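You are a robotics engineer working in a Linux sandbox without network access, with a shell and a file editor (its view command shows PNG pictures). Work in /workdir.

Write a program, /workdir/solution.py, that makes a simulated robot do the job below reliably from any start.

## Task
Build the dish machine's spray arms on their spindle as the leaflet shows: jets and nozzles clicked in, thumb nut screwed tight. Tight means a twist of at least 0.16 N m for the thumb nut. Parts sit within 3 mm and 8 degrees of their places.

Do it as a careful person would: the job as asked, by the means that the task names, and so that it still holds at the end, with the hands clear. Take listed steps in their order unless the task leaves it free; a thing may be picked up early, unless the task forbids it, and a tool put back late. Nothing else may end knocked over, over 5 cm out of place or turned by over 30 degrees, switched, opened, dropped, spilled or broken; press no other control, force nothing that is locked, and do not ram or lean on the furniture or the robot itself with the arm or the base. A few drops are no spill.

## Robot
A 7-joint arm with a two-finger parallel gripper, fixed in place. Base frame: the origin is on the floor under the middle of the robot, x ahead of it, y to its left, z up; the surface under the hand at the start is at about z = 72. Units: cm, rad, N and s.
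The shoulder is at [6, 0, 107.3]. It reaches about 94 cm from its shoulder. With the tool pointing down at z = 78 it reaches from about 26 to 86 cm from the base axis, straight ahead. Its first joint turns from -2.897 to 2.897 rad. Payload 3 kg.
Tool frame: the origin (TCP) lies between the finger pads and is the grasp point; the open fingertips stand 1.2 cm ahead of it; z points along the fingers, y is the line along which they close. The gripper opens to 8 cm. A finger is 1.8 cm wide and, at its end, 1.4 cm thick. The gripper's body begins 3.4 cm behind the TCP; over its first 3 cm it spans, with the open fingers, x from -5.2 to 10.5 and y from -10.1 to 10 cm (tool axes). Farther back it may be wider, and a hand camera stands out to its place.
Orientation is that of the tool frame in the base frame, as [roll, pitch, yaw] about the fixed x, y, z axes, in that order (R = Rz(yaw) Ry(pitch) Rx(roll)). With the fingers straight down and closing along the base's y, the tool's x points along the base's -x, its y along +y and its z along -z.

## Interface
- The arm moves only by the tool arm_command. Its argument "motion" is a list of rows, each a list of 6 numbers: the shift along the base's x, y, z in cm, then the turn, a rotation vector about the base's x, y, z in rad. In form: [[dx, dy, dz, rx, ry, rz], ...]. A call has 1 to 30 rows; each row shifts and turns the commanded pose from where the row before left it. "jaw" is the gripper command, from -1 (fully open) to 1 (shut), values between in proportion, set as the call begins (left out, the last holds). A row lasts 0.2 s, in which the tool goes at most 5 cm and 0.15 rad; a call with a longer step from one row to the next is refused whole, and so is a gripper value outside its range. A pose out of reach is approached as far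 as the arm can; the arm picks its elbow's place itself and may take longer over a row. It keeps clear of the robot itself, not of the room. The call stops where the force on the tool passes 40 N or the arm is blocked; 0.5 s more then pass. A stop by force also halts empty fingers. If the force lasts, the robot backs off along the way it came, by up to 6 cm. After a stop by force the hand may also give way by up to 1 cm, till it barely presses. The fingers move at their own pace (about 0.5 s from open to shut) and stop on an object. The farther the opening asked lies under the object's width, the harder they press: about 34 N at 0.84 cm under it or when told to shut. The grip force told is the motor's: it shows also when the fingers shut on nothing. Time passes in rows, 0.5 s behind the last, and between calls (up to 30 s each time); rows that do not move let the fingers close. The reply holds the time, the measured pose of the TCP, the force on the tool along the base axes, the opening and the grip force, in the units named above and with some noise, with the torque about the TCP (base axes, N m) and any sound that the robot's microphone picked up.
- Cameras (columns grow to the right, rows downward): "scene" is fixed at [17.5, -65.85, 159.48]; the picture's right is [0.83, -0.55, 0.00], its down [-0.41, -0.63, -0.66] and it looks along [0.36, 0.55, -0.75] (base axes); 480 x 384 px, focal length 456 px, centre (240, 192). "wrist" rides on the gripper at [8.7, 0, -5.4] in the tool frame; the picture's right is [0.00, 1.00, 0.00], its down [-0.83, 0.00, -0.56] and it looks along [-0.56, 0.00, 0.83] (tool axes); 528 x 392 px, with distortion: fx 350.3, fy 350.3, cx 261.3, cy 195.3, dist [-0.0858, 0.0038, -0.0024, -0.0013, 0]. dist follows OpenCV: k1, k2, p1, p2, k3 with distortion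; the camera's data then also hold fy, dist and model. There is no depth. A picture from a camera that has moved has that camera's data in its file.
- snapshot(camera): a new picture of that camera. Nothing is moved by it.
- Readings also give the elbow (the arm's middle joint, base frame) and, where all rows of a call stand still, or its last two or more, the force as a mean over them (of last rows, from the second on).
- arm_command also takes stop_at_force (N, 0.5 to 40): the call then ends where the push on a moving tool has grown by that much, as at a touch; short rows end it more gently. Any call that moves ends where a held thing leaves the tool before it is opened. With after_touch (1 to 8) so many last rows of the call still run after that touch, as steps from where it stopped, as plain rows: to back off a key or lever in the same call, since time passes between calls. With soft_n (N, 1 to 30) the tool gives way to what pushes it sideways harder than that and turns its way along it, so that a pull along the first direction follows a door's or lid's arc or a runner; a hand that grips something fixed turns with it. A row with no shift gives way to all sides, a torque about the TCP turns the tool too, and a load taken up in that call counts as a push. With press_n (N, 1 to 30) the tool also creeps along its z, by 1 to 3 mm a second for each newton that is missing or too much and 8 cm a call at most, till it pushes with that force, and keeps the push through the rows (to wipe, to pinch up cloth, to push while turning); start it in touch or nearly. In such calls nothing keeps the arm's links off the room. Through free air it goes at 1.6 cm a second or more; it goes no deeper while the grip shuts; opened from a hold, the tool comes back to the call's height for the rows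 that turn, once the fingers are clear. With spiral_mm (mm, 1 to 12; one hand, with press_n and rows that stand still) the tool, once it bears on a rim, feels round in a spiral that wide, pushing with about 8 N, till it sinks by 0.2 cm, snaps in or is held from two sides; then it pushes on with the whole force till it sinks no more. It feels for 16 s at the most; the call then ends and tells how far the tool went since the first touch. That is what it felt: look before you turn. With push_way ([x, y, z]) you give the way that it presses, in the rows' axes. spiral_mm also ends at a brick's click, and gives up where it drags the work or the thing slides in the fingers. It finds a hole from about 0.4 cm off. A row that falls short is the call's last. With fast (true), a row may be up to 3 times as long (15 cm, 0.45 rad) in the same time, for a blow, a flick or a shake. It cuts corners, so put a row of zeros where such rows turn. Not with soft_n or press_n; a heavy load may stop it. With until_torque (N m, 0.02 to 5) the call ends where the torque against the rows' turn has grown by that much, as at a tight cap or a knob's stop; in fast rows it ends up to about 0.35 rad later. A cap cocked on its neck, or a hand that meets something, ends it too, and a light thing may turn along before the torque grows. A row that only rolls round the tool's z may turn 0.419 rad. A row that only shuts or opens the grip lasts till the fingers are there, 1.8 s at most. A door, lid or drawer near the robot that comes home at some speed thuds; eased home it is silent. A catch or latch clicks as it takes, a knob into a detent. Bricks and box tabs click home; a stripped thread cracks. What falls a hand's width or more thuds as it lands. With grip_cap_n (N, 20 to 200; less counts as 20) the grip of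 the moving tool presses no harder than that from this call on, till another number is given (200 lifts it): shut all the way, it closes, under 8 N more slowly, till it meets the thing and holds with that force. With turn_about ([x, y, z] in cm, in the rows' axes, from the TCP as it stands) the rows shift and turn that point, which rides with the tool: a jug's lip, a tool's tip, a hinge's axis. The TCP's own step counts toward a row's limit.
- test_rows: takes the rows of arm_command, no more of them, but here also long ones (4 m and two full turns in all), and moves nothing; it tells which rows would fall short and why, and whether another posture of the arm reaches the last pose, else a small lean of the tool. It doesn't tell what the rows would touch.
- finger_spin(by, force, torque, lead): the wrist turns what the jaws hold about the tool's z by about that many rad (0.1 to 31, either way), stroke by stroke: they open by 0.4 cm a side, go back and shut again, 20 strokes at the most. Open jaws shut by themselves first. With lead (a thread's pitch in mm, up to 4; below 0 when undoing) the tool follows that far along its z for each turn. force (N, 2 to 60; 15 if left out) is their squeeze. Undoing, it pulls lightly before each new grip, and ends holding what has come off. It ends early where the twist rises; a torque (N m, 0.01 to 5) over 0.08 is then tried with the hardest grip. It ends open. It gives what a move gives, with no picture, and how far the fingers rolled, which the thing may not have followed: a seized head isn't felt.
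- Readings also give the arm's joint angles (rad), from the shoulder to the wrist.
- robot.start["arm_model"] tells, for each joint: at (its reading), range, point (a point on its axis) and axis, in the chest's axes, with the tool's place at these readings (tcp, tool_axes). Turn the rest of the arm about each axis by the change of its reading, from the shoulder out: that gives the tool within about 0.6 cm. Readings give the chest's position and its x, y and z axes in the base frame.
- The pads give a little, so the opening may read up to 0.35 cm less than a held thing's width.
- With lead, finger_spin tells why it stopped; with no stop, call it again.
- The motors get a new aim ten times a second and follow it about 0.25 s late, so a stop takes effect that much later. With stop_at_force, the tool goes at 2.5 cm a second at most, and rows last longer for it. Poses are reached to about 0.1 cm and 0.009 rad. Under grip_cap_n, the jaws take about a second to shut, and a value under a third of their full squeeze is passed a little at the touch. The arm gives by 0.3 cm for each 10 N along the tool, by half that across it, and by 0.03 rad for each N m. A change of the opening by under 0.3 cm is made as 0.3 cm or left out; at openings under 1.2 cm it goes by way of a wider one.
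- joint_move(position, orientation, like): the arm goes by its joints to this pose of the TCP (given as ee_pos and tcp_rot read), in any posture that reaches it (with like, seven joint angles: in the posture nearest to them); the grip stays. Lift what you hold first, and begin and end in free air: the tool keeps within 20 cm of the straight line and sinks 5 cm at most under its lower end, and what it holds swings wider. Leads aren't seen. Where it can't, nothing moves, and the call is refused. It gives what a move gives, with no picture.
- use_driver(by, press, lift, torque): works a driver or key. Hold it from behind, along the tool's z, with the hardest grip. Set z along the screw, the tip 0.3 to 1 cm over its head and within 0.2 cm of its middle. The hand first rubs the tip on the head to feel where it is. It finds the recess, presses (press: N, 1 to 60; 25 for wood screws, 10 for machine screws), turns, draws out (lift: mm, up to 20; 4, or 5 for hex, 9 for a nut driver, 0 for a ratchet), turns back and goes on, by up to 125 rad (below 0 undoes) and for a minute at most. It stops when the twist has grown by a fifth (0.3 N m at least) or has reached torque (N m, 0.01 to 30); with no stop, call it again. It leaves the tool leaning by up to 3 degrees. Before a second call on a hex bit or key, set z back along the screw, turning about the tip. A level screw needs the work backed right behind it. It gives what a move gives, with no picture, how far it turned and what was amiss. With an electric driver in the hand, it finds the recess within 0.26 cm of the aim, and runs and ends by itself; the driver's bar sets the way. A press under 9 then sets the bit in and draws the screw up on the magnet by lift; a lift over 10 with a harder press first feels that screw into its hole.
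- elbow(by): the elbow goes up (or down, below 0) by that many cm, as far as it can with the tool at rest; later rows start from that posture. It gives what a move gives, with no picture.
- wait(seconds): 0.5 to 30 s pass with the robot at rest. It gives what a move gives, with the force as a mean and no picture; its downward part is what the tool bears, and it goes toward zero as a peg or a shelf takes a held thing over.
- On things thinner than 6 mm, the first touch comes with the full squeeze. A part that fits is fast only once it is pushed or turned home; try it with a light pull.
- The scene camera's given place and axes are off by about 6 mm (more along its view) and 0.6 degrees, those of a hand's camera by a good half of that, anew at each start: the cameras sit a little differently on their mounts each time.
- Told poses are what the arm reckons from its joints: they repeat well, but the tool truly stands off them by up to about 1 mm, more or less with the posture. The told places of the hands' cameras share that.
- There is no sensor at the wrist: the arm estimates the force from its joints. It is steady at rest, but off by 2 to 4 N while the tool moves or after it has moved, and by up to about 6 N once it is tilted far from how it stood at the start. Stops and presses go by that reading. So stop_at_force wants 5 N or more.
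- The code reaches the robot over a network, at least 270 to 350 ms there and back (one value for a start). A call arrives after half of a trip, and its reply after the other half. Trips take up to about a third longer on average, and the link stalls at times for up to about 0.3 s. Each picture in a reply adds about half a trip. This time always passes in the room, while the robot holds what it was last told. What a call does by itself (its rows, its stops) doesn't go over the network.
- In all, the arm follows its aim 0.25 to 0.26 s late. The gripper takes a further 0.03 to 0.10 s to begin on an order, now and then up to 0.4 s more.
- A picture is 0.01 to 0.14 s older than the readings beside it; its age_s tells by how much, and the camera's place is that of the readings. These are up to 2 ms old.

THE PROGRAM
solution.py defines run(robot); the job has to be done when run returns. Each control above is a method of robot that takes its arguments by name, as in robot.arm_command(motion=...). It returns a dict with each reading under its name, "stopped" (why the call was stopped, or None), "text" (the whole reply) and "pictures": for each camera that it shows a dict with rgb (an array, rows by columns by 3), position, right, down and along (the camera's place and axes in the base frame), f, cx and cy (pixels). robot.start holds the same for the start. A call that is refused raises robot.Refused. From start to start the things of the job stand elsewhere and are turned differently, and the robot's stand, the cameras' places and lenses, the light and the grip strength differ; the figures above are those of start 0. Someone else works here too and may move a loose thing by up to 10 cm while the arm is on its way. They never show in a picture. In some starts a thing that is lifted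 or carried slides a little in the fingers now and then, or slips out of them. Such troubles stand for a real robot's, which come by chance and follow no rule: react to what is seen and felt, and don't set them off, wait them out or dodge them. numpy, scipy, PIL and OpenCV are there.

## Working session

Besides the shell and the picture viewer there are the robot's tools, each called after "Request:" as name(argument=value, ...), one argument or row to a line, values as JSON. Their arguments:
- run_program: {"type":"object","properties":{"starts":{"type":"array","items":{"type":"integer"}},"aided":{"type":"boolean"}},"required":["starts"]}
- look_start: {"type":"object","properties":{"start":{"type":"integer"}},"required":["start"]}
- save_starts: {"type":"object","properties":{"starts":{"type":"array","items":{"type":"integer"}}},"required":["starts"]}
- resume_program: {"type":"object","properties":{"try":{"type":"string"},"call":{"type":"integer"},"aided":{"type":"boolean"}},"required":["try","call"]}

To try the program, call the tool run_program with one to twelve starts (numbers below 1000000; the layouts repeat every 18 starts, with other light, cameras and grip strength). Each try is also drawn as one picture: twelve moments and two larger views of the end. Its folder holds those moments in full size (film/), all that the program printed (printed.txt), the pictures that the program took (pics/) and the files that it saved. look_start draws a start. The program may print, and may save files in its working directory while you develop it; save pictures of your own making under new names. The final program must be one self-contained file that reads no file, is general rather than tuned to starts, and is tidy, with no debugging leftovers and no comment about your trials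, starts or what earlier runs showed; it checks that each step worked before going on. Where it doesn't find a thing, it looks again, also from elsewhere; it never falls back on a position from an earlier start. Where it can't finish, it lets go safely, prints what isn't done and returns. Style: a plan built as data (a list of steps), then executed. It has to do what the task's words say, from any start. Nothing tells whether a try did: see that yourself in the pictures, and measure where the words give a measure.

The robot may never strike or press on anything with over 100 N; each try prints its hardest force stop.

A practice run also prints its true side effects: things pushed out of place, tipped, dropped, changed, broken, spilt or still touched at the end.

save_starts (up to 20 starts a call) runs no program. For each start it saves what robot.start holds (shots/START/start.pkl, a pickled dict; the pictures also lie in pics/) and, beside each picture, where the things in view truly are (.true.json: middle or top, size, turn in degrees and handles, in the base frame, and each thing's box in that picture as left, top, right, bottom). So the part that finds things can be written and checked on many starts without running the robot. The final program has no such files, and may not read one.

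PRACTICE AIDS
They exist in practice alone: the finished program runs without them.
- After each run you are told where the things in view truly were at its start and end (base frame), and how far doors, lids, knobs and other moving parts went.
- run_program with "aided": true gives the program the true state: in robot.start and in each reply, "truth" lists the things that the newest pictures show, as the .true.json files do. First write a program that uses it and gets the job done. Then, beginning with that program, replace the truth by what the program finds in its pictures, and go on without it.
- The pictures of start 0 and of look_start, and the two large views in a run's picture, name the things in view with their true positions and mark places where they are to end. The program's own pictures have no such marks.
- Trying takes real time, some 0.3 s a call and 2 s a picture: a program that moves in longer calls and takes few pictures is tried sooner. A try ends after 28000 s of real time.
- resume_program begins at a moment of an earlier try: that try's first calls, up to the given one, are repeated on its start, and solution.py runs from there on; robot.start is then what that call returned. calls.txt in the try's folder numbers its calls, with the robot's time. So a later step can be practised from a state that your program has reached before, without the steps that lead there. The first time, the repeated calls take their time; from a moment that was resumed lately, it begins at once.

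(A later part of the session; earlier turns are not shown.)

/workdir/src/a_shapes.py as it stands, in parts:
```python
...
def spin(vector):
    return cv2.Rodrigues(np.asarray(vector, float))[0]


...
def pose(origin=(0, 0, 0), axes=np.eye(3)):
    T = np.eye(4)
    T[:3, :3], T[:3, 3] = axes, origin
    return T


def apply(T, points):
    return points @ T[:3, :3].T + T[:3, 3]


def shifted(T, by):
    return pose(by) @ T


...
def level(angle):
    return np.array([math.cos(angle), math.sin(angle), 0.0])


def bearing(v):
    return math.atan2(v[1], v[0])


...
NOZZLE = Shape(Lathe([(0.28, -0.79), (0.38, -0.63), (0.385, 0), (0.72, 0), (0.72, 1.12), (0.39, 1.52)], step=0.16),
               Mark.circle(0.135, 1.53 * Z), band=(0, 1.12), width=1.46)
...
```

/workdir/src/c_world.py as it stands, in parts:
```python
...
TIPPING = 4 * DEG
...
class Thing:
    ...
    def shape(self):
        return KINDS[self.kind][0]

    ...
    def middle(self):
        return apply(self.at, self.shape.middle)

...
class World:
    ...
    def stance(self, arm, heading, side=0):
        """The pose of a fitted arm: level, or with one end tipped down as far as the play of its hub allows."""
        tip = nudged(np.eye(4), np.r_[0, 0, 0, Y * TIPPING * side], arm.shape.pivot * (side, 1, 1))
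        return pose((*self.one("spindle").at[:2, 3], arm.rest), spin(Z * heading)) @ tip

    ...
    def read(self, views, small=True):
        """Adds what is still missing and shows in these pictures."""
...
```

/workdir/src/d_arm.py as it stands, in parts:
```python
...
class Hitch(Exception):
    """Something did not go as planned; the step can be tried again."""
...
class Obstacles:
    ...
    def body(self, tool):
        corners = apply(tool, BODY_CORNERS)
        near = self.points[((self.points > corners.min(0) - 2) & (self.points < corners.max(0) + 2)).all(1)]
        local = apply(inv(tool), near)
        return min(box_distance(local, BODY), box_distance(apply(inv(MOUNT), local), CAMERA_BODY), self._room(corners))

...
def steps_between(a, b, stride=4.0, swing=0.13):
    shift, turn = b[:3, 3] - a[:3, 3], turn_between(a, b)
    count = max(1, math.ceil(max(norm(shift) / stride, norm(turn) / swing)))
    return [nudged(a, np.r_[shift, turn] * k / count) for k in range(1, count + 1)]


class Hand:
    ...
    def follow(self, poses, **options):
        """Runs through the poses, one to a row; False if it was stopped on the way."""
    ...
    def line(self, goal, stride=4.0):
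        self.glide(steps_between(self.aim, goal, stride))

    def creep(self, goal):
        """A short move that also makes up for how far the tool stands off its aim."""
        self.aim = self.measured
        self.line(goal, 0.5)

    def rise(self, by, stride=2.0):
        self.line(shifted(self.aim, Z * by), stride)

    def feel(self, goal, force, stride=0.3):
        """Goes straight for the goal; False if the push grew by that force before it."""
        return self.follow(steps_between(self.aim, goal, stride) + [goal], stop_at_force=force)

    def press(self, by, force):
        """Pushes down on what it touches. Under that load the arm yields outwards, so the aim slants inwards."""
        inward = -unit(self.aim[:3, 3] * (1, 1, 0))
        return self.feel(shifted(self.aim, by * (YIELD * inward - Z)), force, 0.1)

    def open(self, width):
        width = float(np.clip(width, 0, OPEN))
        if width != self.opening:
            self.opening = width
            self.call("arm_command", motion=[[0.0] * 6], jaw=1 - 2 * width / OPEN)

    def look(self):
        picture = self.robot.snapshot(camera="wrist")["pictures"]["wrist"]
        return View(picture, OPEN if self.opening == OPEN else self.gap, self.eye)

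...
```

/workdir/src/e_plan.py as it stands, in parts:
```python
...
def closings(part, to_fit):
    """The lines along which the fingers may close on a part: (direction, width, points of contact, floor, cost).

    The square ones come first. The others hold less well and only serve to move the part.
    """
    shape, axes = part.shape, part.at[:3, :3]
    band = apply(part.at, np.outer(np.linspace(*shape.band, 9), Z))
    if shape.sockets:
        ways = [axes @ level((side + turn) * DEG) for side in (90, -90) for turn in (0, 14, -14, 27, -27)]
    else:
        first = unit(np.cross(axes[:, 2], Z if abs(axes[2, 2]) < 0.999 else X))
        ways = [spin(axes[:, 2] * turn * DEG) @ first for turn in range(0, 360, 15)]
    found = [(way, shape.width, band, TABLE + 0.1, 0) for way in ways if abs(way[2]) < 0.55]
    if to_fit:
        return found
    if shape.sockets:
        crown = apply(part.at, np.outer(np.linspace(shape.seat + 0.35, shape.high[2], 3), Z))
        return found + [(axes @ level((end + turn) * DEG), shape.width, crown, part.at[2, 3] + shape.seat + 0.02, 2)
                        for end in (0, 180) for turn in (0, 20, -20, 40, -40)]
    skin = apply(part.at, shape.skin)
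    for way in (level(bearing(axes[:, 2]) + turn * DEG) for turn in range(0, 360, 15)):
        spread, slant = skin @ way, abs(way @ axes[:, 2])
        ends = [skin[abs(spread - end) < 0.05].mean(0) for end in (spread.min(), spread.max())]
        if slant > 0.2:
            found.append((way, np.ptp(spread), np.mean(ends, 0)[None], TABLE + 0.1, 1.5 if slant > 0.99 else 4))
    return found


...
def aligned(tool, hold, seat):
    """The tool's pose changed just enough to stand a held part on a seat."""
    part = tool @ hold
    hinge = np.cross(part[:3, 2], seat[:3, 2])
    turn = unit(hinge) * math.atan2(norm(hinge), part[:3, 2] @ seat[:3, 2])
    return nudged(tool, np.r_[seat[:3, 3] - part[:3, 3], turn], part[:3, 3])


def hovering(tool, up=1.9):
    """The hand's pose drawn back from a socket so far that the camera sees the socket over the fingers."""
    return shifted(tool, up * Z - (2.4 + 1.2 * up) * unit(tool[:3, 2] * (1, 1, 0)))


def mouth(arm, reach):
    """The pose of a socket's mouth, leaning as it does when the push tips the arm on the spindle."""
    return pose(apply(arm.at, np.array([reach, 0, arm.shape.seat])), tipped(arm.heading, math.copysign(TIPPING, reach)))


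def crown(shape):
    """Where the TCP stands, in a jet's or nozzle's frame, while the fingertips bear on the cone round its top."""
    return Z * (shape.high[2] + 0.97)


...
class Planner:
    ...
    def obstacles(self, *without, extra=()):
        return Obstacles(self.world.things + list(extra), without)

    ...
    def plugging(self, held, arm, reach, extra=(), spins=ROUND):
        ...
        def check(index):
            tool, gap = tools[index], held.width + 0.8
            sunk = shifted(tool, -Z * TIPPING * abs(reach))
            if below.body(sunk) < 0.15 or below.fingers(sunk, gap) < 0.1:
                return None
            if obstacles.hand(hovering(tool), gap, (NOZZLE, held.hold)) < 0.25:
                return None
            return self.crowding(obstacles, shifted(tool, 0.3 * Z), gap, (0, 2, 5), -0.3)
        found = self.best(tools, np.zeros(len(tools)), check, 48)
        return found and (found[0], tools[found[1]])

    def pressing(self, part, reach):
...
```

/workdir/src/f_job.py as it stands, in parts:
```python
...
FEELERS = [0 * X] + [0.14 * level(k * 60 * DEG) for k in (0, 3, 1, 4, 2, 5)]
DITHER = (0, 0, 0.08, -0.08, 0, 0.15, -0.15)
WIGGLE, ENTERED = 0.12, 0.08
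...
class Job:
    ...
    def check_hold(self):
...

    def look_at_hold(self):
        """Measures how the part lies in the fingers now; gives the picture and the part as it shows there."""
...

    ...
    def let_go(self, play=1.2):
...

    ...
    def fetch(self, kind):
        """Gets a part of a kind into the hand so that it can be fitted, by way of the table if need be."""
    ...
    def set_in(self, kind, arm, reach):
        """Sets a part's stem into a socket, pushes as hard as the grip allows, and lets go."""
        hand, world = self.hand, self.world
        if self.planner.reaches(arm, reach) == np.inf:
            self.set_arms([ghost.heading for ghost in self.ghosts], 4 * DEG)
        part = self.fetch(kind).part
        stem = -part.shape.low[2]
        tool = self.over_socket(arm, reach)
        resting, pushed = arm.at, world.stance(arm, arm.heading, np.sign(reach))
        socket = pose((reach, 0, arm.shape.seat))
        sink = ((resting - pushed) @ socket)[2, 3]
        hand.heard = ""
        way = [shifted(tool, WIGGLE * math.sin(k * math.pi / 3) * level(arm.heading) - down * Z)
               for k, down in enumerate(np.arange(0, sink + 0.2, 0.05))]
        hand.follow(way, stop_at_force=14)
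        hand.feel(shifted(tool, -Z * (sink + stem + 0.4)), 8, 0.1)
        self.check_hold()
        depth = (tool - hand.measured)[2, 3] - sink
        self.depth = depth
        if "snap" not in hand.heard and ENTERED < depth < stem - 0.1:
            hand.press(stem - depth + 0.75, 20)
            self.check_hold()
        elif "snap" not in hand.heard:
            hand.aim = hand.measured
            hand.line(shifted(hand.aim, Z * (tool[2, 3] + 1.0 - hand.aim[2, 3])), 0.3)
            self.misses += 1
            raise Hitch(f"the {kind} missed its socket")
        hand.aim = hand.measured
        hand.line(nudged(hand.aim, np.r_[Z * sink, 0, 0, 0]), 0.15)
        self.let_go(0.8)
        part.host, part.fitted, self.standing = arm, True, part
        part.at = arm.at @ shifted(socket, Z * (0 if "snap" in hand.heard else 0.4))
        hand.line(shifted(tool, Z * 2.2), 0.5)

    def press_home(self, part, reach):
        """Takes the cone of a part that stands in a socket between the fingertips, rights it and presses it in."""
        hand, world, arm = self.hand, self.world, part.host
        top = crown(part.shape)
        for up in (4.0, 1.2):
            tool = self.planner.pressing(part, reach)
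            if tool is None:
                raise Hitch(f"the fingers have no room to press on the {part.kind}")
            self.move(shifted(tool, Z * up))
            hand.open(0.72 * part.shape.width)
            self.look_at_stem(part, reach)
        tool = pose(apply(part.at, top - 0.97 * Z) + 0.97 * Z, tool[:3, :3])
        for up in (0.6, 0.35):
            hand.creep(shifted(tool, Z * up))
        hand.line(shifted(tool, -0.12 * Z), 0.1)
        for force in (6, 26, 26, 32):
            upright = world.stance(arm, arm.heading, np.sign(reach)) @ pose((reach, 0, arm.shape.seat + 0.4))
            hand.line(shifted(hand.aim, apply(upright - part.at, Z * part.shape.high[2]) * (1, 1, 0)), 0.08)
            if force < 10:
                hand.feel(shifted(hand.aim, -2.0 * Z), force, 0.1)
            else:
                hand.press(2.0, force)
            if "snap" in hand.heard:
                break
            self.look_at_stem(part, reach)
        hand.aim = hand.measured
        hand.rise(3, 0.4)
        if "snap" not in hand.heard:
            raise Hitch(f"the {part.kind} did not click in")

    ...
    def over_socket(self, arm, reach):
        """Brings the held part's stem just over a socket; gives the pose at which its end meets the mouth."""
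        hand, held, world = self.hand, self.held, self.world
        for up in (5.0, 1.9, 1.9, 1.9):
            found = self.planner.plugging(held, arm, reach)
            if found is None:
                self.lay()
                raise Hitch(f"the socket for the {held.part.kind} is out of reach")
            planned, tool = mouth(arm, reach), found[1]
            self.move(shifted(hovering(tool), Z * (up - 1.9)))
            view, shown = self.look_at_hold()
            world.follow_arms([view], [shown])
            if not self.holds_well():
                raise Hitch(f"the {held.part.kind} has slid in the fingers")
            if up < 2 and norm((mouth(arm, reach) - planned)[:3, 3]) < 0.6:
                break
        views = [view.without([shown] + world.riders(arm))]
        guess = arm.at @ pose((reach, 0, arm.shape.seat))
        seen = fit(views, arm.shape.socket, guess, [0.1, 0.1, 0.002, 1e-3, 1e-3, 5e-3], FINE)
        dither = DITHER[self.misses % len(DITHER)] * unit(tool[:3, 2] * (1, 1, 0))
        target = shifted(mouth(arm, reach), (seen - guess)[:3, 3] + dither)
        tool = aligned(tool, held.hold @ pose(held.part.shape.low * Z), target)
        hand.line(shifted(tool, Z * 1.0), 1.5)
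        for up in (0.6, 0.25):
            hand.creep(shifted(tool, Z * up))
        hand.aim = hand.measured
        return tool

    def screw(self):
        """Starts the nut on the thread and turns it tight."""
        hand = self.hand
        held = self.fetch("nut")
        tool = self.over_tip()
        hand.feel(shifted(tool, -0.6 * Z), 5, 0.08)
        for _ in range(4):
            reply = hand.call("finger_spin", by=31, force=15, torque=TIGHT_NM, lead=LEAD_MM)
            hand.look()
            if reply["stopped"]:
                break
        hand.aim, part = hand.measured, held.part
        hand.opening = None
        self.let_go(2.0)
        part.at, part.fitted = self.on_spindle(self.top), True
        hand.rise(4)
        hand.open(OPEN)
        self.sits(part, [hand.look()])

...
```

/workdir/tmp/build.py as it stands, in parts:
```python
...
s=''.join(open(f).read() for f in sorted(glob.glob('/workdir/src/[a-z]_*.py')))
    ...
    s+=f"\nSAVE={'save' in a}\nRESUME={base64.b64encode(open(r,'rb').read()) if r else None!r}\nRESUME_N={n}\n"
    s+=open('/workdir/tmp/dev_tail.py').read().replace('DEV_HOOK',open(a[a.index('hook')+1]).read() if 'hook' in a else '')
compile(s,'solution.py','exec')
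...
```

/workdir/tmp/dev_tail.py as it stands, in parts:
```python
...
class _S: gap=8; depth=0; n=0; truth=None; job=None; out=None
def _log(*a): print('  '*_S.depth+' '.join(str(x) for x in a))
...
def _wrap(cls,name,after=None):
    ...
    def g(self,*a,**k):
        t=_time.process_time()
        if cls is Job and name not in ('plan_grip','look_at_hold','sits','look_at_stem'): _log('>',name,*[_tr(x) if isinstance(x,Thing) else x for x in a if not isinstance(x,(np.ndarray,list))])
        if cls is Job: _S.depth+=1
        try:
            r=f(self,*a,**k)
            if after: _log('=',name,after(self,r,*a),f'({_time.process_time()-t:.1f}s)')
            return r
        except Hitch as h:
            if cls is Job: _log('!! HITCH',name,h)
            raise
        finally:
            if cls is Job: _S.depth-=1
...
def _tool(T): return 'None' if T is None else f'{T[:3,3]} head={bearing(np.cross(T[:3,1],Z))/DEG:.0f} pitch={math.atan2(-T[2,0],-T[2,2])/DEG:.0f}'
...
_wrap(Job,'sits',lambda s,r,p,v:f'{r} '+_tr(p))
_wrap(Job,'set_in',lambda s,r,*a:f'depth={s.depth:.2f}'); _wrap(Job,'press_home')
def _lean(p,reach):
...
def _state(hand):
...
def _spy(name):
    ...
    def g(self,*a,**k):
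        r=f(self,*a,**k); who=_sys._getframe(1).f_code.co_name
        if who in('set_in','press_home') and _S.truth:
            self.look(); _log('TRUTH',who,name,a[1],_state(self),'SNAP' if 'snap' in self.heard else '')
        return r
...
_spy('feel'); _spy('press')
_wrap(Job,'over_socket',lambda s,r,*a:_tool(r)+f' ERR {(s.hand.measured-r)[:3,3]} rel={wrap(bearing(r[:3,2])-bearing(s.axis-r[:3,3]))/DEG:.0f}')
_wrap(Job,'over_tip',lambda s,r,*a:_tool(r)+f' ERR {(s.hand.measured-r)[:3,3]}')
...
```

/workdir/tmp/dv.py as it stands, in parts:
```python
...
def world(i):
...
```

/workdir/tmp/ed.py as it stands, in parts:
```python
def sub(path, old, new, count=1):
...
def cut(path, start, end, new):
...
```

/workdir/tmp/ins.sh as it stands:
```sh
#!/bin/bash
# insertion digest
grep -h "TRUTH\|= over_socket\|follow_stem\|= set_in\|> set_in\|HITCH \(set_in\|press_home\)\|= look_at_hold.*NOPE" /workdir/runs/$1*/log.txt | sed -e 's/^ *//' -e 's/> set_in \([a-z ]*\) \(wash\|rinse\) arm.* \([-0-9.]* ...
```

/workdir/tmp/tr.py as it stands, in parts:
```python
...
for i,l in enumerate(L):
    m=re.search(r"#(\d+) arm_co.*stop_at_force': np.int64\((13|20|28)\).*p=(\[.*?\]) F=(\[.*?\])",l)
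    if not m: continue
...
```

```bash
cd /workdir && grep -h "TEST\|follow_arms\|= over_socket\|> take" runs/028_start26/log.txt | sed -e 's/^ *//; s/TEST //' -e 's/= follow_arms wash arm.*; rinse arm/FA/' -e 's/([0-9.]*s)//' | grep -v "^land\|^tilt\|^direct" | cut -c1-100 | head -60
```

```text
> take nozzle@[43.29 28.1  72.71] tilt=90 s=0.65
FA s=0.08 yaw=-134.1 | err=[ 0.08  0.07 -0.04] ttilt=0 tyaw=-134.0 
FA s=0.08 yaw=-134.1 | err=[ 0.08  0.07 -0.04] ttilt=0 tyaw=-134.0 
FA s=0.60 yaw=-134.0 | err=[ 0.04 -0.05 -0.05] ttilt=0 tyaw=-134.0 
FA s=0.63 yaw=-134.0 | err=[ 0.08  0.02 -0.03] ttilt=0 tyaw=-134.0 
= over_socket [74.23  7.65 84.24] head=98 pitch=-87 ERR [-0.01 -0.02  0.29] rel=50 
     t3 a0 y-131 r10.09 tan-0.63 in-0.03 | t3 a4 y-131 r10.03 tan-0.56 in0.07 | t4 a5 y-131 r11.01 t
FA s=0.58 yaw=-131.6 | err=[ 0.09 -0.03 -0.02] ttilt=0 tyaw=-131.0 
FA s=0.61 yaw=-131.5 | err=[ 0.08 -0.05 -0.01] ttilt=0 tyaw=-131.0 
= over_socket [73.73  7.91 84.26] head=101 pitch=-87 ERR [ 0.07 -0.02  0.18] rel=49 
     t9 a0 y-124 r9.96 tan-1.36 in-0.03 | t9 a4 y-124 r10.02 tan-1.44 in0.27 | t10 a0 y-122 r10.99 t
FA s=0.53 yaw=-122.1 | err=[ 0.02 -0.03 -0.02] ttilt=0 tyaw=-122.0 
FA s=0.59 yaw=-122.1 | err=[ 0.01 -0.06 -0.  ] ttilt=0 tyaw=-122.0 
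= over_socket [72.35  9.08 84.19] head=95 pitch=-88 ERR [ 0.06 -0.01  0.27] rel=35 
     t2 a0 y-122 r10.96 tan0.01 in-0.03 | t2 a4 y-122 r11.01 tan-0.08 in0.20 | t2 a4 y-122 r11.05 ta
FA s=0.53 yaw=-121.4 | err=[ 0.05 -0.02 -0.04] ttilt=0 tyaw=-121.0 
FA s=0.60 yaw=-121.4 | err=[ 0.04 -0.03 -0.01] ttilt=0 tyaw=-121.0 
= over_socket [72.26  9.21 84.11] head=96 pitch=-92 ERR [0.05 0.02 0.25] rel=35 
     t5 a0 y-121 r10.14 tan0.02 in-0.03 | t5 a4 y-121 r10.10 tan-0.11 in0.06 | t8 a4 y-120 r10.94 ta
FA s=0.55 yaw=-120.0 | err=[ 0.04 -0.05 -0.02] ttilt=0 tyaw=-120.0 
hitch the nozzle has slid in the fingers
> take nozzle@[47.28 33.15 72.71] tilt=90 s=0.74 | err=[ 0.08 -0.05 -3.89] ttilt=91 tyaw=137.0
FA s=0.08 yaw=-120.0 | err=[ 0.04 -0.05 -0.02] ttilt=0 tyaw=-120.0 
FA s=0.08 yaw=-120.0 | err=[ 0.04 -0.05 -0.02] ttilt=0 tyaw=-120.0 
FA s=0.53 yaw=-119.9 | err=[ 0.06 -0.04 -0.02] ttilt=0 tyaw=-120.0 
FA s=0.58 yaw=-119.9 | err=[ 0.07 -0.04 -0.01] ttilt=0 tyaw=-120.0 
= over_socket [72.03  9.19 84.27] head=98 pitch=-88 ERR [ 0.09 -0.02  0.22] rel=36 
     t3 a0 y-123 r10.96 tan0.56 in-0.03 | t3 a4 y-123 r10.96 tan0.56 in0.00 | t3 a4 y-123 r10.99 tan
FA s=0.56 yaw=-123.0 | err=[ 0.01  0.05 -0.01] ttilt=0 tyaw=-123.0 
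FA s=0.59 yaw=-123.1 | err=[-0.01  0.03  0.01] ttilt=0 tyaw=-123.0 
= over_socket [72.52  8.86 84.28] head=94 pitch=-88 ERR [-0.01  0.03  0.36] rel=36 
     t4 a0 y-123 r10.18 tan-0.07 in-0.13 | t4 a4 y-123 r10.01 tan-0.18 in0.07 | t4 a4 y-123 r10.98 t
FA s=0.52 yaw=-122.8 | err=[ 0.01 -0.05 -0.01] ttilt=0 tyaw=-123.0 
FA s=0.60 yaw=-122.8 | err=[ 0.01 -0.05 -0.01] ttilt=0 tyaw=-123.0 
= over_socket [72.48  8.98 84.18] head=95 pitch=-91 ERR [-0.09  0.01  0.28] rel=35 
     t8 a0 y-118 r10.22 tan-0.91 in-0.03 | t8 a4 y-119 r10.20 tan-0.86 in0.06 | t8 a5 y-117 r11.14 t
FA s=0.56 yaw=-116.6 | err=[ 0.01  0.05 -0.  ] ttilt=0 tyaw=-116.0 
FA s=0.60 yaw=-116.5 | err=[ 0.03  0.04 -0.02] ttilt=0 tyaw=-116.0 
= over_socket [71.37  9.54 84.18] head=101 pitch=-93 ERR [ 0.03 -0.01  0.27] rel=36 
     t3 a0 y-119 r11.00 tan0.38 in-0.03 | t3 a4 y-120 r11.04 tan0.48 in0.10 | t3 a5 y-119 r11.00 tan
FA s=0.56 yaw=-118.9 | err=[ 0.03  0.04 -0.  ] ttilt=0 tyaw=-119.0 
FA s=0.59 yaw=-118.9 | err=[ 0.03  0.04 -0.01] ttilt=0 tyaw=-119.0 
= over_socket [71.73  9.31 84.17] head=106 pitch=-93 ERR [0.02 0.02 0.26] rel=43 
     t4 a0 y-119 r10.02 tan0.07 in-0.03 | t4 a4 y-119 r9.98 tan-0.07 in0.07 | t4 a5 y-119 r10.97 tan
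FA s=0.56 yaw=-118.3 | err=[ 0.06 -0.04 -0.03] ttilt=0 tyaw=-118.0 
hitch the nozzle has slid in the fingers
> take nozzle@[47.48 33.28 72.71] tilt=90 s=0.74 | err=[ 0.08 -0.02 -3.99] ttilt=90 tyaw=-61.0
FA s=0.08 yaw=-118.3 | err=[ 0.06 -0.04 -0.03] ttilt=0 tyaw=-118.0 
FA s=0.08 yaw=-118.3 | err=[ 0.06 -0.04 -0.03] ttilt=0 tyaw=-118.0 
FA s=0.55 yaw=-118.2 | err=[ 0.05 -0.04 -0.01] ttilt=0 tyaw=-118.0 
FA s=0.61 yaw=-118.3 | err=[ 0.06 -0.04 -0.01] ttilt=0 tyaw=-118.0 
= over_socket [71.82  9.37 84.31] head=92 pitch=-87 ERR [-0.01 -0.02  0.29] rel=29 
     t3 a0 y-118 r11.09 tan0.01 in-0.03 | t3 a5 y-118 r11.05 tan-0.13 in0.13 | t3 a5 y-118 r11.05 ta
FA s=0.55 yaw=-118.6 | err=[ 0.05 -0.05 -0.03] ttilt=0 tyaw=-119.0 
FA s=0.59 yaw=-118.7 | err=[ 0.03 -0.   -0.  ] ttilt=0 tyaw=-119.0 
= over_socket [71.87  9.37 84.29] head=91 pitch=-87 ERR [-0.01 -0.03  0.23] rel=28 
     t3 a0 y-118 r10.15 tan0.08 in-0.03 | t3 a4 y-118 r10.11 tan-0.06 in0.06 | t7 a5 y-117 r10.91 ta
FA s=0.55 yaw=-117.0 | err=[ 0.05 -0.05 -0.02] ttilt=0 tyaw=-117.0 
FA s=0.64 yaw=-117.1 | err=[ 0.1  -0.04 -0.01] ttilt=0 tyaw=-117.0 
= over_socket [71.63  9.57 84.22] head=93 pitch=-90 ERR [0.   0.01 0.25] rel=29 
```

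```bash
cd /workdir && cat tmp/ed.py && sed -n '/^class SprayArm/,/^KINDS/p' src/a_shapes.py && grep -n "def tipped" -A6 src/*.py && grep -n "def nudged" -A8 src/a_shapes.py && grep -n "def fit_held" -A25 src/b_vision.py; grep -h "look_at_hold" runs/028_start26/log.txt | sed 's/nozzle@.*tilt=\([0-9]*\) s/t\1 s/; s/ *= look_at_hold//' | cut -c1-120 | head -12
```

```text
def sub(path, old, new, count=1):
    s=open(path).read()
    assert old in s, (path, old)
    open(path,'w').write(s.replace(old,new,count))
def cut(path, start, end, new):
    s=open(path).read(); i=s.index(start); j=s.index(end,i) if end else len(s)
    open(path,'w').write(s[:i]+new+s[j:])
A,B,C,D,E,F=['/workdir/src/'+n for n in ('a_shapes.py','b_vision.py','c_world.py','d_arm.py','e_plan.py','f_job.py')]
class SprayArm(Shape):
    """A bar along x with a hub and end caps. Its sockets are given by their reach along the bar."""

    def __init__(self, half, bar, seat, hub, height, reaches, mouth):
        sockets, stops = [side * reach for reach in reaches for side in (1, -1)], (hub * 0.8, half, half + 0.8)
        super().__init__(Lathe([(hub, 0), (hub, height)], bore=0.65),
                         *[Block((min(ends), -bar / 2, 0), (max(ends), bar / 2, seat))
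                           for side in (1, -1) for ends in side * np.array([stops[:2], stops[1:]])],
                         *[Mark.circle(mouth, np.array([x, 0, seat])) for x in sockets],
                         band=(0, height), width=2 * hub)
        self.sockets, self.seat, self.bar = sockets, seat, bar
        self.pivot = np.array([hub - 0.5, 0, height / 2])
        self.socket = Shape(Mark.circle(mouth, 0 * Z), Mark([(x * X + side * bar / 2 * Y, X, side * Y)
                                                             for x in np.linspace(-1.5, 1.5, 6) for side in (1, -1)]))


JET = Shape(Lathe([(0.39, -1.0), (0.52, -0.82), (0.52, 0), (1.025, 0), (1.03, 1.1), (0.6, 1.61)]),
            Mark.circle(0.275, 1.61 * Z), band=(0, 1.1), width=2.1)
NOZZLE = Shape(Lathe([(0.28, -0.79), (0.38, -0.63), (0.385, 0), (0.72, 0), (0.72, 1.12), (0.39, 1.52)], step=0.16),
               Mark.circle(0.135, 1.53 * Z), band=(0, 1.12), width=1.46)
BEARING, SPACER, WASHER = ring(1.8, 1.0), ring(1.4, 2.2), ring(1.5, 0.4)
NUT = Shape(Lathe([(0.92, 0), (0.92, 0.4), (1.68, 0.4), (1.68, 1.6)], bore=0.45), band=(0.4, 1.6), width=3.4)
WASH_ARM = SprayArm(15, 3.0, 1.8, 2.4, 2.4, (6.5, 12.5), 0.6)
RINSE_ARM = SprayArm(13, 2.0, 1.4, 1.8, 2.0, (5.5, 11.0), 0.46)
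BOSS, SHOULDER, TIP = 3.5, 11.5, 12.7
SPINDLE = Shape(Lathe([(5, 0), (5, 0.5), (2.2, 0.5), (2.2, BOSS), (0.6, BOSS), (0.6, SHOULDER),
                       (0.4, SHOULDER), (0.4, TIP)], step=0.35))
BOLTS = Shape(*[Lathe([(0.52, 0.5), (0.52, 0.9)], at=3.7 * level((k + 0.5) * math.pi / 2)) for k in range(4)])
RACK = Shape(Block((-10, -5.5, 0), (10, 5.5, 2.0)))
LEAFLET = Shape(Block((0, -21, 0), (0.3, 21, 29.7), 1.0, pose((0, 0, 0.45), spin(Y * 30.5 * DEG))),
                Block((0.3, -21, 0), (19.3, 21, 0.4), 1.5))
LEAFLET_FOOT = Shape(Block((0, -21, 0), (3, 21, 1)))

# Each kind of thing: its shape, the colour it is found by, and how many there are.
KINDS = {
src/a_shapes.py:74:def tipped(heading, tilt):
src/a_shapes.py-75-    """Axes whose z leans from the vertical by tilt towards the heading."""
src/a_shapes.py-76-    return spin(Z * heading) @ spin(Y * tilt)
src/a_shapes.py-77-
src/a_shapes.py-78-
src/a_shapes.py-79-def tilt_of(T):
src/a_shapes.py-80-    return math.acos(np.clip(T[2, 2], -1, 1))
56:def nudged(T, step, pivot=None):
57-    """T shifted by step[:3] and turned by step[3:6] about the pivot (its origin if left out)."""
58-    pivot, R = T[:3, 3] if pivot is None else pivot, spin(step[3:6])
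59-    return pose(pivot + step[:3] + R @ (T[:3, 3] - pivot), R @ T[:3, :3])
60-
61-
62-def level(angle):
63-    return np.array([math.cos(angle), math.sin(angle), 0.0])
64-
275:def fit_held(view, shape, hold):
276-    """How a part lies between the pads, as (score, pose in the tool): as it did before, unless it clearly slid.
277-
278-    One picture tells little about depth, so the part is taken to slide along the fingers or across the line of sight.
279-    """
280-    pivot = apply(hold, Z * np.mean(shape.band))
281-    slide = Z if abs(hold[2, 2]) > 0.7 else unit(np.cross(pivot - view.eye.mount[:3, 3], -Y))
282-    axes = np.c_[np.cross(Y, slide), Y, slide]
283-
284-    def refined(start, shift, turn, passes):
285-        def moved(x):
286-            return nudged(start, np.r_[axes @ x[:3], x[3:]], pivot)
287-        slack = [0.03, 0.02, shift, 0.01, turn, 0.1 if shape.sockets else 0.01]
288-        found = moved(adjust([(view, shape, lambda x: inv(view.eye.mount) @ moved(x))], slack, passes))
289-        return edge_score([view], shape, view.tool @ found), found
290-    kept = refined(hold, 0.08, 0.03, FINE)
291-    slid = max((refined(nudged(hold, np.r_[slide * shift, Y * turn], pivot), 0.3, 0.2, [(0.35, False)] + FINE)
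292-                for shift in (0, 0.4, -0.4, 0.8) for turn in (0, 0.25, -0.25)), key=FIRST)
293-    return slid if slid[0] > kept[0] + 0.12 else kept
294-
295-
296-def pad_shape():
297-    rows = [(start + s * (end - start), unit(end - start), out)
298-            for edge in np.array(PAD_EDGES) for side in (1, -1)
299-            for start, end, out in [(edge + np.outer((1, 1, 0), Y * OPEN / 2)) * (1, side, 1)]
300-            for s in np.linspace(0, 1, int(3 + 8 * norm(end - start)))]
 o=[-1.   -0.    0.72] pitch=-84.5 y=-0.00 t89 s=0.84 | err=[-0.09  0.05  0.1 ] ttilt=90 tyaw=120.0 (0.2s)
 o=[-1.   -0.    0.72] pitch=-84.5 y=-0.00 t4 s=0.82 | err=[0.06 0.09 0.18] ttilt=3 tyaw=100.0 (0.2s)
 o=[-1.   -0.    0.71] pitch=-84.7 y=-0.00 t4 s=0.82 | err=[0.02 0.14 0.16] ttilt=3 tyaw=100.0 (0.2s)
 o=[-0.98 -0.01  0.73] pitch=-84.2 y=-0.00 t4 s=0.81 | err=[0.01 0.15 0.13] ttilt=4 tyaw=100.0 (0.2s)
 o=[-0.97 -0.    0.73] pitch=-84.1 y=-0.00 t4 s=0.82 | err=[0.07 0.13 0.23] ttilt=4 tyaw=102.0 (0.2s)
 o=[-0.93 -0.01  0.78] pitch=-84.9 y=-0.00 t3 s=0.78 | err=[0.05 0.13 0.19] ttilt=3 tyaw=107.0 (0.1s)
 o=[-0.92 -0.01  0.79] pitch=-84.7 y=-0.00 t4 s=0.80 | err=[-0.02  0.13  0.21] ttilt=4 tyaw=102.0 (0.2s)
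 o=[-0.91 -0.    0.77] pitch=-87.1 y=-0.00 t3 s=0.72 | err=[0.06 0.17 0.24] ttilt=3 tyaw=102.0 (0.2s)
 o=[-0.91 -0.01  0.75] pitch=-88.3 y=-0.00 t3 s=0.73 | err=[-0.01  0.18  0.22] ttilt=3 tyaw=102.0 (0.2s)
 o=[-0.87 -0.01  0.7 ] pitch=-98.6 y=-0.00 t8 s=0.71 | err=[0.04 0.14 0.16] ttilt=8 tyaw=99.0 (0.2s)
 o=[-0.87 -0.01  0.7 ] pitch=-98.8 y=-0.00 t91 s=0.74 | err=[ 0.06 -0.03  0.1 ] ttilt=91 tyaw=137.0 (0.2s)
 o=[-1.03 -0.    0.67] pitch=-84.7 y=0.00 t89 s=0.81 | err=[-0.    0.02  0.09] ttilt=90 tyaw=-62.0 (0.2s)
```

```bash
cd /workdir && cp -r src src_v3 && cat > tmp/e1.py <<'EOF'
exec(open('tmp/ed.py').read())
sub(A,"self.sockets, self.seat, self.bar = sockets, seat, bar","self.sockets, self.seat, self.bar, self.mouth = sockets, seat, bar, mouth")
sub(E,'''def crown(shape):''','''def landing(tool, arm, reach):
    """The hand's pose at a socket, changed so that the stem stands upright on the bar just outside that socket."""
    beside = apply(arm.at, np.array([reach + math.copysign(2 * arm.shape.mouth + 0.05, reach), 0, arm.shape.seat]))
    return pose(beside, spin(Z * arm.heading)) @ inv(mouth(arm, reach)) @ tool


def crown(shape):''')
sub(E,'''            if obstacles.hand(hovering(tool), gap, (NOZZLE, held.hold)) < 0.25:
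                return None
''','''            if obstacles.hand(hovering(tool), gap, (NOZZLE, held.hold)) < 0.25:
                return None
            landed = shifted(landing(tool, arm, reach), 0.8 * Z)
            if obstacles.body(landed) < 0.2 or below.body(shifted(landed, -Z * TIPPING * abs(reach))) < 0.15:
                return None
''')
cut(F,"DITHER = ","LEAD_MM",'''DITHER = (0, 0, 0.12, -0.12)
# Where a stem that slides along an arm stops on its way over a socket, as distances outward from its middle.
SLIDE = (0.2, 0.12, 0.05, -0.02, -0.09, -0.16, -0.25, 0.1, -0.1, 0)
PRELOAD, ENTERED = 0.2, 0.17
''')
cut(F,"        part = self.fetch(kind).part\n        stem = ","    def press_home",'''        part = self.fetch(kind).part
        stem, socket = -part.shape.low[2], pose((reach, 0, arm.shape.seat))
        tool = self.over_socket(arm, reach)
        pushed = world.stance(arm, arm.heading, np.sign(reach))
        hand.heard = ""
        depth = self.slide_in(tool, arm, reach, pushed)
        self.check_hold()
        if "snap" not in hand.heard and not ENTERED < depth < stem - 0.2:
            hand.aim = hand.measured
            hand.line(shifted(hand.aim, Z * (tool[2, 3] + 1.0 - hand.aim[2, 3])), 0.3)
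            self.misses += 1
            raise Hitch(f"the {kind} missed its socket")
        if "snap" not in hand.heard:
            self.right_stem(arm, reach)
            hand.press(stem - depth + 0.75, 20)
            self.check_hold()
        hand.aim = hand.measured
        hand.rise(TIPPING * abs(reach), 0.15)
        self.let_go(0.8)
        part.host, part.fitted, self.standing = arm, True, part
        part.at = arm.at @ shifted(socket, Z * (0 if "snap" in hand.heard else 0.4))
        hand.line(shifted(hand.aim, Z * (tool[2, 3] + 2.2 - hand.aim[2, 3])), 0.5)

    def slide_in(self, tool, arm, reach, pushed):
        """Stands the stem on the bar, which keeps the arm from spinning away, and slides it into the socket.

        Gives how far the stem has sunk below the face of the bar.
        """
        hand, outward = self.hand, pushed[:3, 0] * np.sign(reach)
        start = landing(tool, arm, reach)
        beside = (landing(mouth(arm, reach), arm, reach) - mouth(arm, reach))[:3, 3] @ outward
        tipping = apply(pushed - arm.at, np.array([reach, 0, arm.shape.seat]))
        start = shifted(start, outward * (tipping @ level(bearing(outward))))
        hand.line(shifted(start, Z * 1.3), 1.5)
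        for up in (0.9, 0.6):
            hand.creep(shifted(start, Z * up))
        hand.aim = hand.measured
        if hand.feel(shifted(start, Z * (tipping[2] - 0.7)), 6, 0.1):
            return np.inf
        face = shifted(start, Z * (hand.measured - start)[2, 3] - beside * outward)
        hand.follow([shifted(face, beside * outward - PRELOAD * Z)] * 2)
        for offset in SLIDE:
            hand.follow(steps_between(hand.aim, shifted(face, offset * outward - PRELOAD * Z), 0.1))
            if (hand.measured - hand.aim)[2, 3] < 0.03:
                break
        hand.feel(shifted(hand.aim, -1.2 * Z), 7, 0.1)
        return (face - hand.measured)[2, 3]

    def right_stem(self, arm, reach):
        """Turns the held part about the end of its stem till it stands in line with its socket."""
        hand, held = self.hand, self.held
        self.look_at_hold()
        end = held.hold @ pose(held.part.shape.low * Z)
        goal = aligned(hand.measured, end, pose((hand.measured @ end)[:3, 3], mouth(arm, reach)[:3, :3]))
        hand.aim = hand.measured
        hand.follow(steps_between(hand.aim, goal, 0.1, 0.025) + [goal])

''')
cut(F,'''        dither = DITHER''','''    def screw''','''        dither = DITHER[self.misses % len(DITHER)] * arm.at[:3, 1]
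        target = shifted(mouth(arm, reach), (seen - guess)[:3, 3] + dither)
        return aligned(tool, held.hold @ pose(held.part.shape.low * Z), target)

''')
sub(F,'''"""Brings the held part's stem just over a socket; gives''','''"""Brings the held part near a socket and looks at both; gives''')
sub(F,"the pose at which its end meets the mouth","the pose at which the stem meets the mouth")
sub(E,"        crown = apply(part.at, np.outer(np.linspace(shape.seat + 0.35","        hub = apply(part.at, np.outer(np.linspace(shape.seat + 0.35")
sub(E,"shape.width, crown, part.at","shape.width, hub, part.at")
T='/workdir/tmp/dev_tail.py'
sub(T,"_wrap(Job,'set_in',lambda s,r,*a:f'depth={s.depth:.2f}');","_wrap(Job,'set_in'); _wrap(Job,'slide_in',lambda s,r,*a:f'depth={r:.2f}');")
sub(T,"if who in('set_in','press_home') and","if who in('set_in','press_home','slide_in') and")
sub(T,"_wrap(Job,'over_socket',lambda s,r,*a:_tool(r)+f' ERR {(s.hand.measured-r)[:3,3]} rel=","_wrap(Job,'right_stem',lambda s,r,*a:(s.hand.look(),_log('TRUTH righted',_state(s.hand)))[1] if _S.truth else '')\n_wrap(Job,'over_socket',lambda s,r,*a:_tool(r)+f' ERR rel=")
sub(T,"not in ('plan_grip',","not in ('slide_in','right_stem','plan_grip',")
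EOF
python tmp/e1.py && sed -i 's/= set_in\\|/= slide_in\\|/; s/ERR \\(.\*\\) rel/ERR\\(.*\\) rel/' tmp/ins.sh && python tmp/build.py save resume 017_start26 273 hook tmp/hk6.py && python tmp/undef.py; cat tmp/p1.py | head -30
```

```text
try 017_start26 call 272
2326 lines
unused local around __init__
unused local start __init__
unused local face __init__
unused local middle __init__
unused local out __init__
unused local way __init__
unused local stops __init__
unused local around bore_score
unused local rows calibrate
unused local light calibrate
unused local fingers calibrate
unused local spread __init__
unused local spread nearest_views
unused local centre follow_arms
unused local above follow_arms
unused local outward unwind
unused local band closings
unused local first closings
unused local hub closings
unused local tilts laying
unused local axes pressing
unused local heading working_arms
unused local laid spot
unused local turns turning
unused local spots turning
unused local pitch turning
unused local end turning
unused local reach turning
unused local heading turning
unused local strain check
unused local aside sweep
unused local across uncover
unused local above sits
unused local hand over_socket
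unused globals {'RESUME', 'SAVE', 'run', 'RESUME_N'}
unused methods []
long lines [942, 986, 1449, 2163]
exec(open('tmp/dv.py').read())
st,L=pickle.load(open('runs/010_start0/q.pkl','rb'))
class Rb: start=st
def setup(i):
    w,V,T=world(i); hand=Hand(Rb); pl=Planner(hand,w)
    if i==0: n=w.one('nut'); n.at=upended(NUT,n.at)
    return w,V,T,hand,pl
def one(i):
    w,V,T,hand,pl=setup(i); sp=w.one('spindle'); s=f'{i}: r={norm(sp.at[:2,3]):.0f} '; t0=time.time()
    A,B=pl.working_arms(); s+=f'slant {wrap(bearing(A.at[:3,0])-bearing(sp.at[:3,3]))/DEG:.0f}'
    for th in w.things:
        if th.shape.band is None: continue
        ex={'bearing':[],'wash arm':[],'red jet':[A],'blue jet':[A],'spacer':[A],'rinse arm':[A]}.get(th.kind,[A,B])
        g=pl.grip(th,True,ex)
        if g is None:
            g2=pl.grip(th,False); s+=f' | {th.kind} r={norm(th.middle[:2]):.0f} d={norm((th.middle-sp.middle)[:2]):.0f} t={tilt_of(th.at)/DEG:.0f} '
            if g2 is None: s+='!!NONE'; continue
            hand.aim=g2.tool; t=pl.spot(g2,ex)
            s+=f'c{g2.cost:.1f} w{g2.width:.1f} ->'+(f'{tilt_of(t@g2.hold)/DEG:.0f} r{norm(t[:2,3]):.0f}' if t is not None else '!!NOSPOT')
        elif g.cost>2.6 or g.opening<g.width+1: s+=f' | ({th.kind} c{g.cost:.1f} o{g.opening-g.width:.1f})'
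    return s+f' t={time.time()-t0:.0f}'
if __name__=='__main__':
    import multiprocessing as mp
    cv2.setNumThreads(1)
    with mp.Pool(2) as p:
        for s in p.imap(one,[int(a) for a in sys.argv[1:]] or range(18)): print(s,flush=True)
```

Request:
resume_program(
  try="017_start26",
  call=272,
  aided=true,
)

```text
start 26: the program ran to its end; ended at 758 s after 76 calls; force stops 0; side effects: none; picture: runs/029_start26/film.png
truly, at the start (base frame, cm): arm bearing middle [49.8, 19.1, 72.5], turned 116.0 degrees; wash arm middle [62.7, 5.8, 73.2], turned -170.0 degrees; arm spacer middle [71.7, 15.9, 73.1], turned -65.0 degrees; rinse arm middle [44.5, -27.8, 73.0], turned 64.0 degrees; thrust washer middle [65.3, -31.0, 74.8], turned -90.0 degrees; red jet middle [51.4, 36.7, 73.0], turned 42.0 degrees; blue jet middle [64.4, 38.8, 73.0], turned 125.0 degrees; blue jet middle [76.4, 20.6, 73.0], turned 175.0 degrees; red jet middle [54.1, -2.5, 73.0], turned 149.0 degrees; rinse nozzle middle [54.8, -7.7, 72.7], turned -125.0 degrees; rinse nozzle middle [70.7, -14.3, 72.7], turned 0.0 degrees; rinse nozzle middle [78.0, -21.4, 72.7], turned -86.0 degrees; rinse nozzle middle [72.7, -33.6, 72.7], turned 71.0 degrees; thumb nut middle [68.4, -39.9, 72.8], turned -30.0 degrees
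truly, at the end (base frame, cm): wash arm middle [66.4, -1.0, 77.7], turned 134.0 degrees; arm spacer middle [66.5, -1.0, 80.0], turned -67.0 degrees; rinse arm middle [66.5, -1.0, 82.1], turned -99.0 degrees; thrust washer middle [65.3, -31.0, 74.8], turned -90.0 degrees; red jet middle [75.2, -9.9, 78.6], turned -127.0 degrees; blue jet middle [61.9, 3.7, 78.6], turned -136.0 degrees; red jet middle [57.7, 8.0, 78.6], turned 149.0 degrees; rinse nozzle middle [79.7, 0.4, 72.8], turned 77.0 degrees; rinse nozzle middle [49.2, -41.1, 72.8], turned -120.0 degrees; rinse nozzle middle [38.5, -50.2, 72.8], turned -150.0 degrees; rinse nozzle middle [65.6, -6.4, 82.9], turned 167.0 degrees; thumb nut middle [68.4, -39.9, 72.8], turned -30.0 degrees; jet rack middle [62.5, 25.0, 73.2], turned -90.0 degrees; spray arm leaflet middle [91.4, -9.9, 85.3], turned -88.0 degrees; nozzle rack middle [62.5, -27.0, 73.3], turned -90.0 degrees
    _p(hand,1.2,6); see('6N')
                    ~~~^^^^^^
  File "solution.py", line 2268, in see
    if not ok: raise SystemError
               ^^^^^^^^^^^^^^^^^
SystemError
```

```bash
cd /workdir && sed -i 's/\\|follow_stem//' tmp/ins.sh; sed -i 's/cut -c1-110/cut -c1-150/' tmp/ins.sh; tmp/ins.sh 029; grep -n "^ *#" runs/029_start26/log.txt | sed 's/^[0-9]*: *//; s/arm_co//; s/motion/m/; s/stop_at_force/sf/; s/np.int64//g' | grep -v snapshot | sed -n '12,70p' | cut -c1-135
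```

```text
>> nozzle -11.0
 over p-87 rel=50 
slide_in feel 6 t1 a4 y-134 r11.81 tan-0.14 in0.04 
slide_in feel 7 t5 a5 y-135 r11.03 tan0.00 in0.13 
= slide_in depth=0.30 
righted t4 a4 y-135 r11.10 tan0.07 in0.29
set_in press 20 t4 a4 y-135 r11.03 tan0.00 in0.40 
=== gap 0 | in=0.24 lean r3 t1 s=0.79 | t4 a1 y-135 r11.03 tan0.00 in0.30 rel [-0.06 0.04 3.78] 
touch | in=0.23 lean r3 t-0 s=0.79 | t6 a3 y-135 r11.10 tan0.07 in0.36 rel [-0.25 0.04 1.34] 
drag | in=0.17 lean r3 t-0 s=0.77 | t5 a3 y-135 r11.10 tan0.07 in0.36 rel [-0.43 0.02 1.31] 
6N | in=0.26 lean r2 t-1 s=0.78 | t5 a4 y-135 r11.10 tan0.07 in0.39 rel [-0.44 0.03 1.29] 
drag | in=0.25 lean r1 t-1 s=0.76 | t3 a4 y-135 r11.03 tan0.00 in0.40 rel [-0.49 0.06 1.27] 
6N | in=0.25 lean r1 t-0 s=0.77 | t4 a4 y-135 r11.03 tan0.00 in0.40 rel [-0.5 0.05 1.27] 
=== gap 0 | in=0.23 lean r-1 t1 s=0.77 | t1 a0 y-135 r10.96 tan0.07 in0.27 rel [-0.2 0.02 2.48] 
touch | in=0.18 lean r-2 t1 s=0.78 | t2 a3 y-135 r11.03 tan0.00 in0.27 rel [-0.22 0.02 1.33] 
drag | in=0.13 lean r-2 t1 s=0.78 | t2 a3 y-135 r11.03 tan0.00 in0.27 rel [-0.18 0.02 1.32] 
6N | in=0.25 lean r1 t-1 s=0.77 | t3 a4 y-135 r11.03 tan0.00 in0.30 rel [-0.31 0.06 1.29] 
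drag | in=0.25 lean r1 t-1 s=0.76 | t3 a4 y-135 r11.03 tan0.00 in0.30 rel [-0.47 0.09 1.3 ] 
6N | in=0.25 lean r2 t-0 s=0.77 | t5 a4 y-135 r11.10 tan0.07 in0.39 rel [-0.41 0.09 1.28] 
=== gap 1.05 | in=0.23 lean r3 t0 s=0.74 | t0 a0 y-135 r10.96 tan0.07 in0.27 rel [-0.22 0.04 2.58] 
touch | in=0.21 lean r2 t-0 s=0.78 | t4 a3 y-134 r11.10 tan-0.12 in0.36 rel [-0.18 -0.01 1.19] 
drag | in=0.16 lean r2 t-0 s=0.79 | t4 a3 y-134 r11.10 tan-0.12 in0.36 rel [-0.25 -0.01 1.17] 
6N | in=0.24 lean r2 t-15 s=0.82 | t16 a4 y-133 r11.02 tan-0.38 in0.40 rel [-0.29 0.32 1.17] 
drag | in=0.33 lean r0 t-13 s=0.66 | t18 a4 y-130 r11.04 tan-0.40 in0.40 rel [-0.34 0.2 1.26] 
6N | in=0.33 lean r0 t-13 s=0.09 | t0 a0 y134 r6.51 tan-0.03 in1.00 rel [-1.9 -5.2 -0.87] 
#289  {'m': 3} t=654.1 p=[74.74, 8.16, 84.84] F=[-0.5, -1.6, 0.4] gap=1.37   
#290  {'m': 20, 'sf': (6)} t=658.0 p=[74.76, 8.16, 83.82] F=[-1.7, -1.4, 3.8] gap=1.37  stopped in row 15 
#292  {'m': 2} t=659.7 p=[74.73, 8.18, 83.77] F=[-1.4, 0.0, 4.1] gap=1.37   
#293  {'m': 8} t=662.1 p=[74.22, 7.62, 83.73] F=[-0.2, -0.2, 0.6] gap=1.37   
#294  {'m': 1} t=663.1 p=[74.2, 7.63, 83.7] F=[1.3, 0.3, 2.1] gap=1.37   
#295  {'m': 14, 'sf': (7)} t=665.3 p=[74.22, 7.63, 83.59] F=[-1.9, -1.0, 4.8] gap=1.37  stopped in row 7 
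#298  {'m': 4} t=668.0 p=[74.26, 7.63, 83.64] F=[-0.1, -1.1, 5.6] gap=1.37   
#300  {'m': 14, 'sf': (9)} t=670.9 p=[74.29, 7.57, 83.48] F=[-1.9, 0.0, 2.3] gap=1.37  stopped in row 8 
#302  {'m': 8} t=673.8 p=[74.24, 7.58, 84.07] F=[0.9, 1.3, 0.6] gap=1.37   
#303  {'m': 1, 'jaw': np.float64(0.44)} t=675.0 p=[74.19, 7.52, 84.18] F=[-1.7, -2.1, 1.5] gap=2.27   
#304  {'m': 7} t=677.2 p=[74.23, 7.51, 86.33] F=[-2.8, -0.7, 0.6] gap=2.27   
#305  {'m': 17} t=681.5 p=[74.25, 6.83, 88.3] F=[-1.3, 3.2, 0.1] gap=2.27   
#306  {'m': 1, 'jaw': np.float64(1.0)} t=682.7 p=[74.25, 6.84, 88.29] F=[-1.1, 3.4, 0.0] gap=0.0   
#308  {'m': 7} t=686.3 p=[74.26, 6.85, 86.2] F=[-3.1, 1.4, -0.8] gap=0.0   
#309  {'m': 3} t=687.7 p=[74.34, 6.92, 86.0] F=[-1.6, 1.1, 0.3] gap=0.0   
#310  {'m': 11} t=690.7 p=[74.36, 6.94, 85.31] F=[-0.2, 3.7, 0.2] gap=0.0   
#312  {'m': 5} t=694.0 p=[74.22, 6.76, 85.32] F=[-0.7, 1.0, 0.6] gap=0.0   
#314  {'m': 14, 'sf': (6)} t=697.9 p=[74.21, 6.71, 85.15] F=[-2.4, 1.8, 1.0] gap=0.0  stopped in row 8 
#316  {'m': 4} t=700.9 p=[74.12, 6.64, 85.14] F=[-1.1, 1.7, 2.0] gap=0.0   
#318  {'m': 14, 'sf': (6)} t=704.4 p=[74.1, 6.62, 85.13] F=[-1.4, 2.9, 3.0] gap=0.0  stopped in row 7 
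#320  {'m': 9} t=708.4 p=[74.07, 6.63, 87.04] F=[-1.1, 2.3, -0.2] gap=0.0   
#322  {'m': 4} t=711.4 p=[74.21, 6.72, 86.33] F=[-0.9, 2.4, 0.5] gap=0.0   
#323  {'m': 3} t=712.8 p=[74.24, 6.8, 86.11] F=[-1.8, -0.3, 1.5] gap=0.0   
#324  {'m': 11} t=715.8 p=[74.25, 6.81, 85.37] F=[-2.4, 1.4, 1.3] gap=0.0   
#326  {'m': 3} t=718.7 p=[74.26, 6.81, 85.38] F=[-2.5, 1.4, 1.4] gap=0.0   
#328  {'m': 14, 'sf': (6)} t=722.1 p=[74.23, 6.77, 85.15] F=[-2.0, 2.8, 4.7] gap=0.0  stopped in row 6 
#330  {'m': 3} t=724.9 p=[74.14, 6.7, 85.17] F=[-2.0, 1.7, 2.1] gap=0.0   
#332  {'m': 14, 'sf': (6)} t=728.4 p=[74.18, 6.75, 85.14] F=[-1.4, 1.1, 4.1] gap=0.0  stopped in row 6 
#334  {'m': 9} t=732.4 p=[74.16, 6.73, 87.1] F=[-1.1, 2.3, 0.0] gap=0.0   
#335  {'m': 1, 'jaw': np.float64(0.74)} t=733.6 p=[74.16, 6.73, 87.09] F=[-0.9, 2.4, 0.1] gap=1.01   
#337  {'m': 5} t=736.8 p=[74.29, 6.83, 86.05] F=[0.3, 2.3, -0.5] gap=1.01   
#338  {'m': 3} t=738.2 p=[74.37, 6.92, 85.86] F=[-2.3, 1.9, -0.5] gap=1.01   
#339  {'m': 11} t=741.2 p=[74.36, 6.91, 85.17] F=[-2.0, 2.9, 1.4] gap=1.01   
#341  {'m': 4} t=744.2 p=[74.3, 6.85, 85.17] F=[-0.4, 3.2, 2.7] gap=1.01   
#343  {'m': 14, 'sf': (6)} t=748.5 p=[74.34, 6.77, 84.93] F=[-1.2, 2.3, 2.7] gap=1.09  stopped in row 10 
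#345  {'m': 10} t=752.7 p=[73.81, 7.12, 84.95] F=[0.0, 2.8, 3.4] gap=1.09   
#347  {'m': 14, 'sf': (6)} t=757.7 p=[73.64, 7.08, 83.62] F=[-2.5, 3.2, 0.6] gap=1.09   
```

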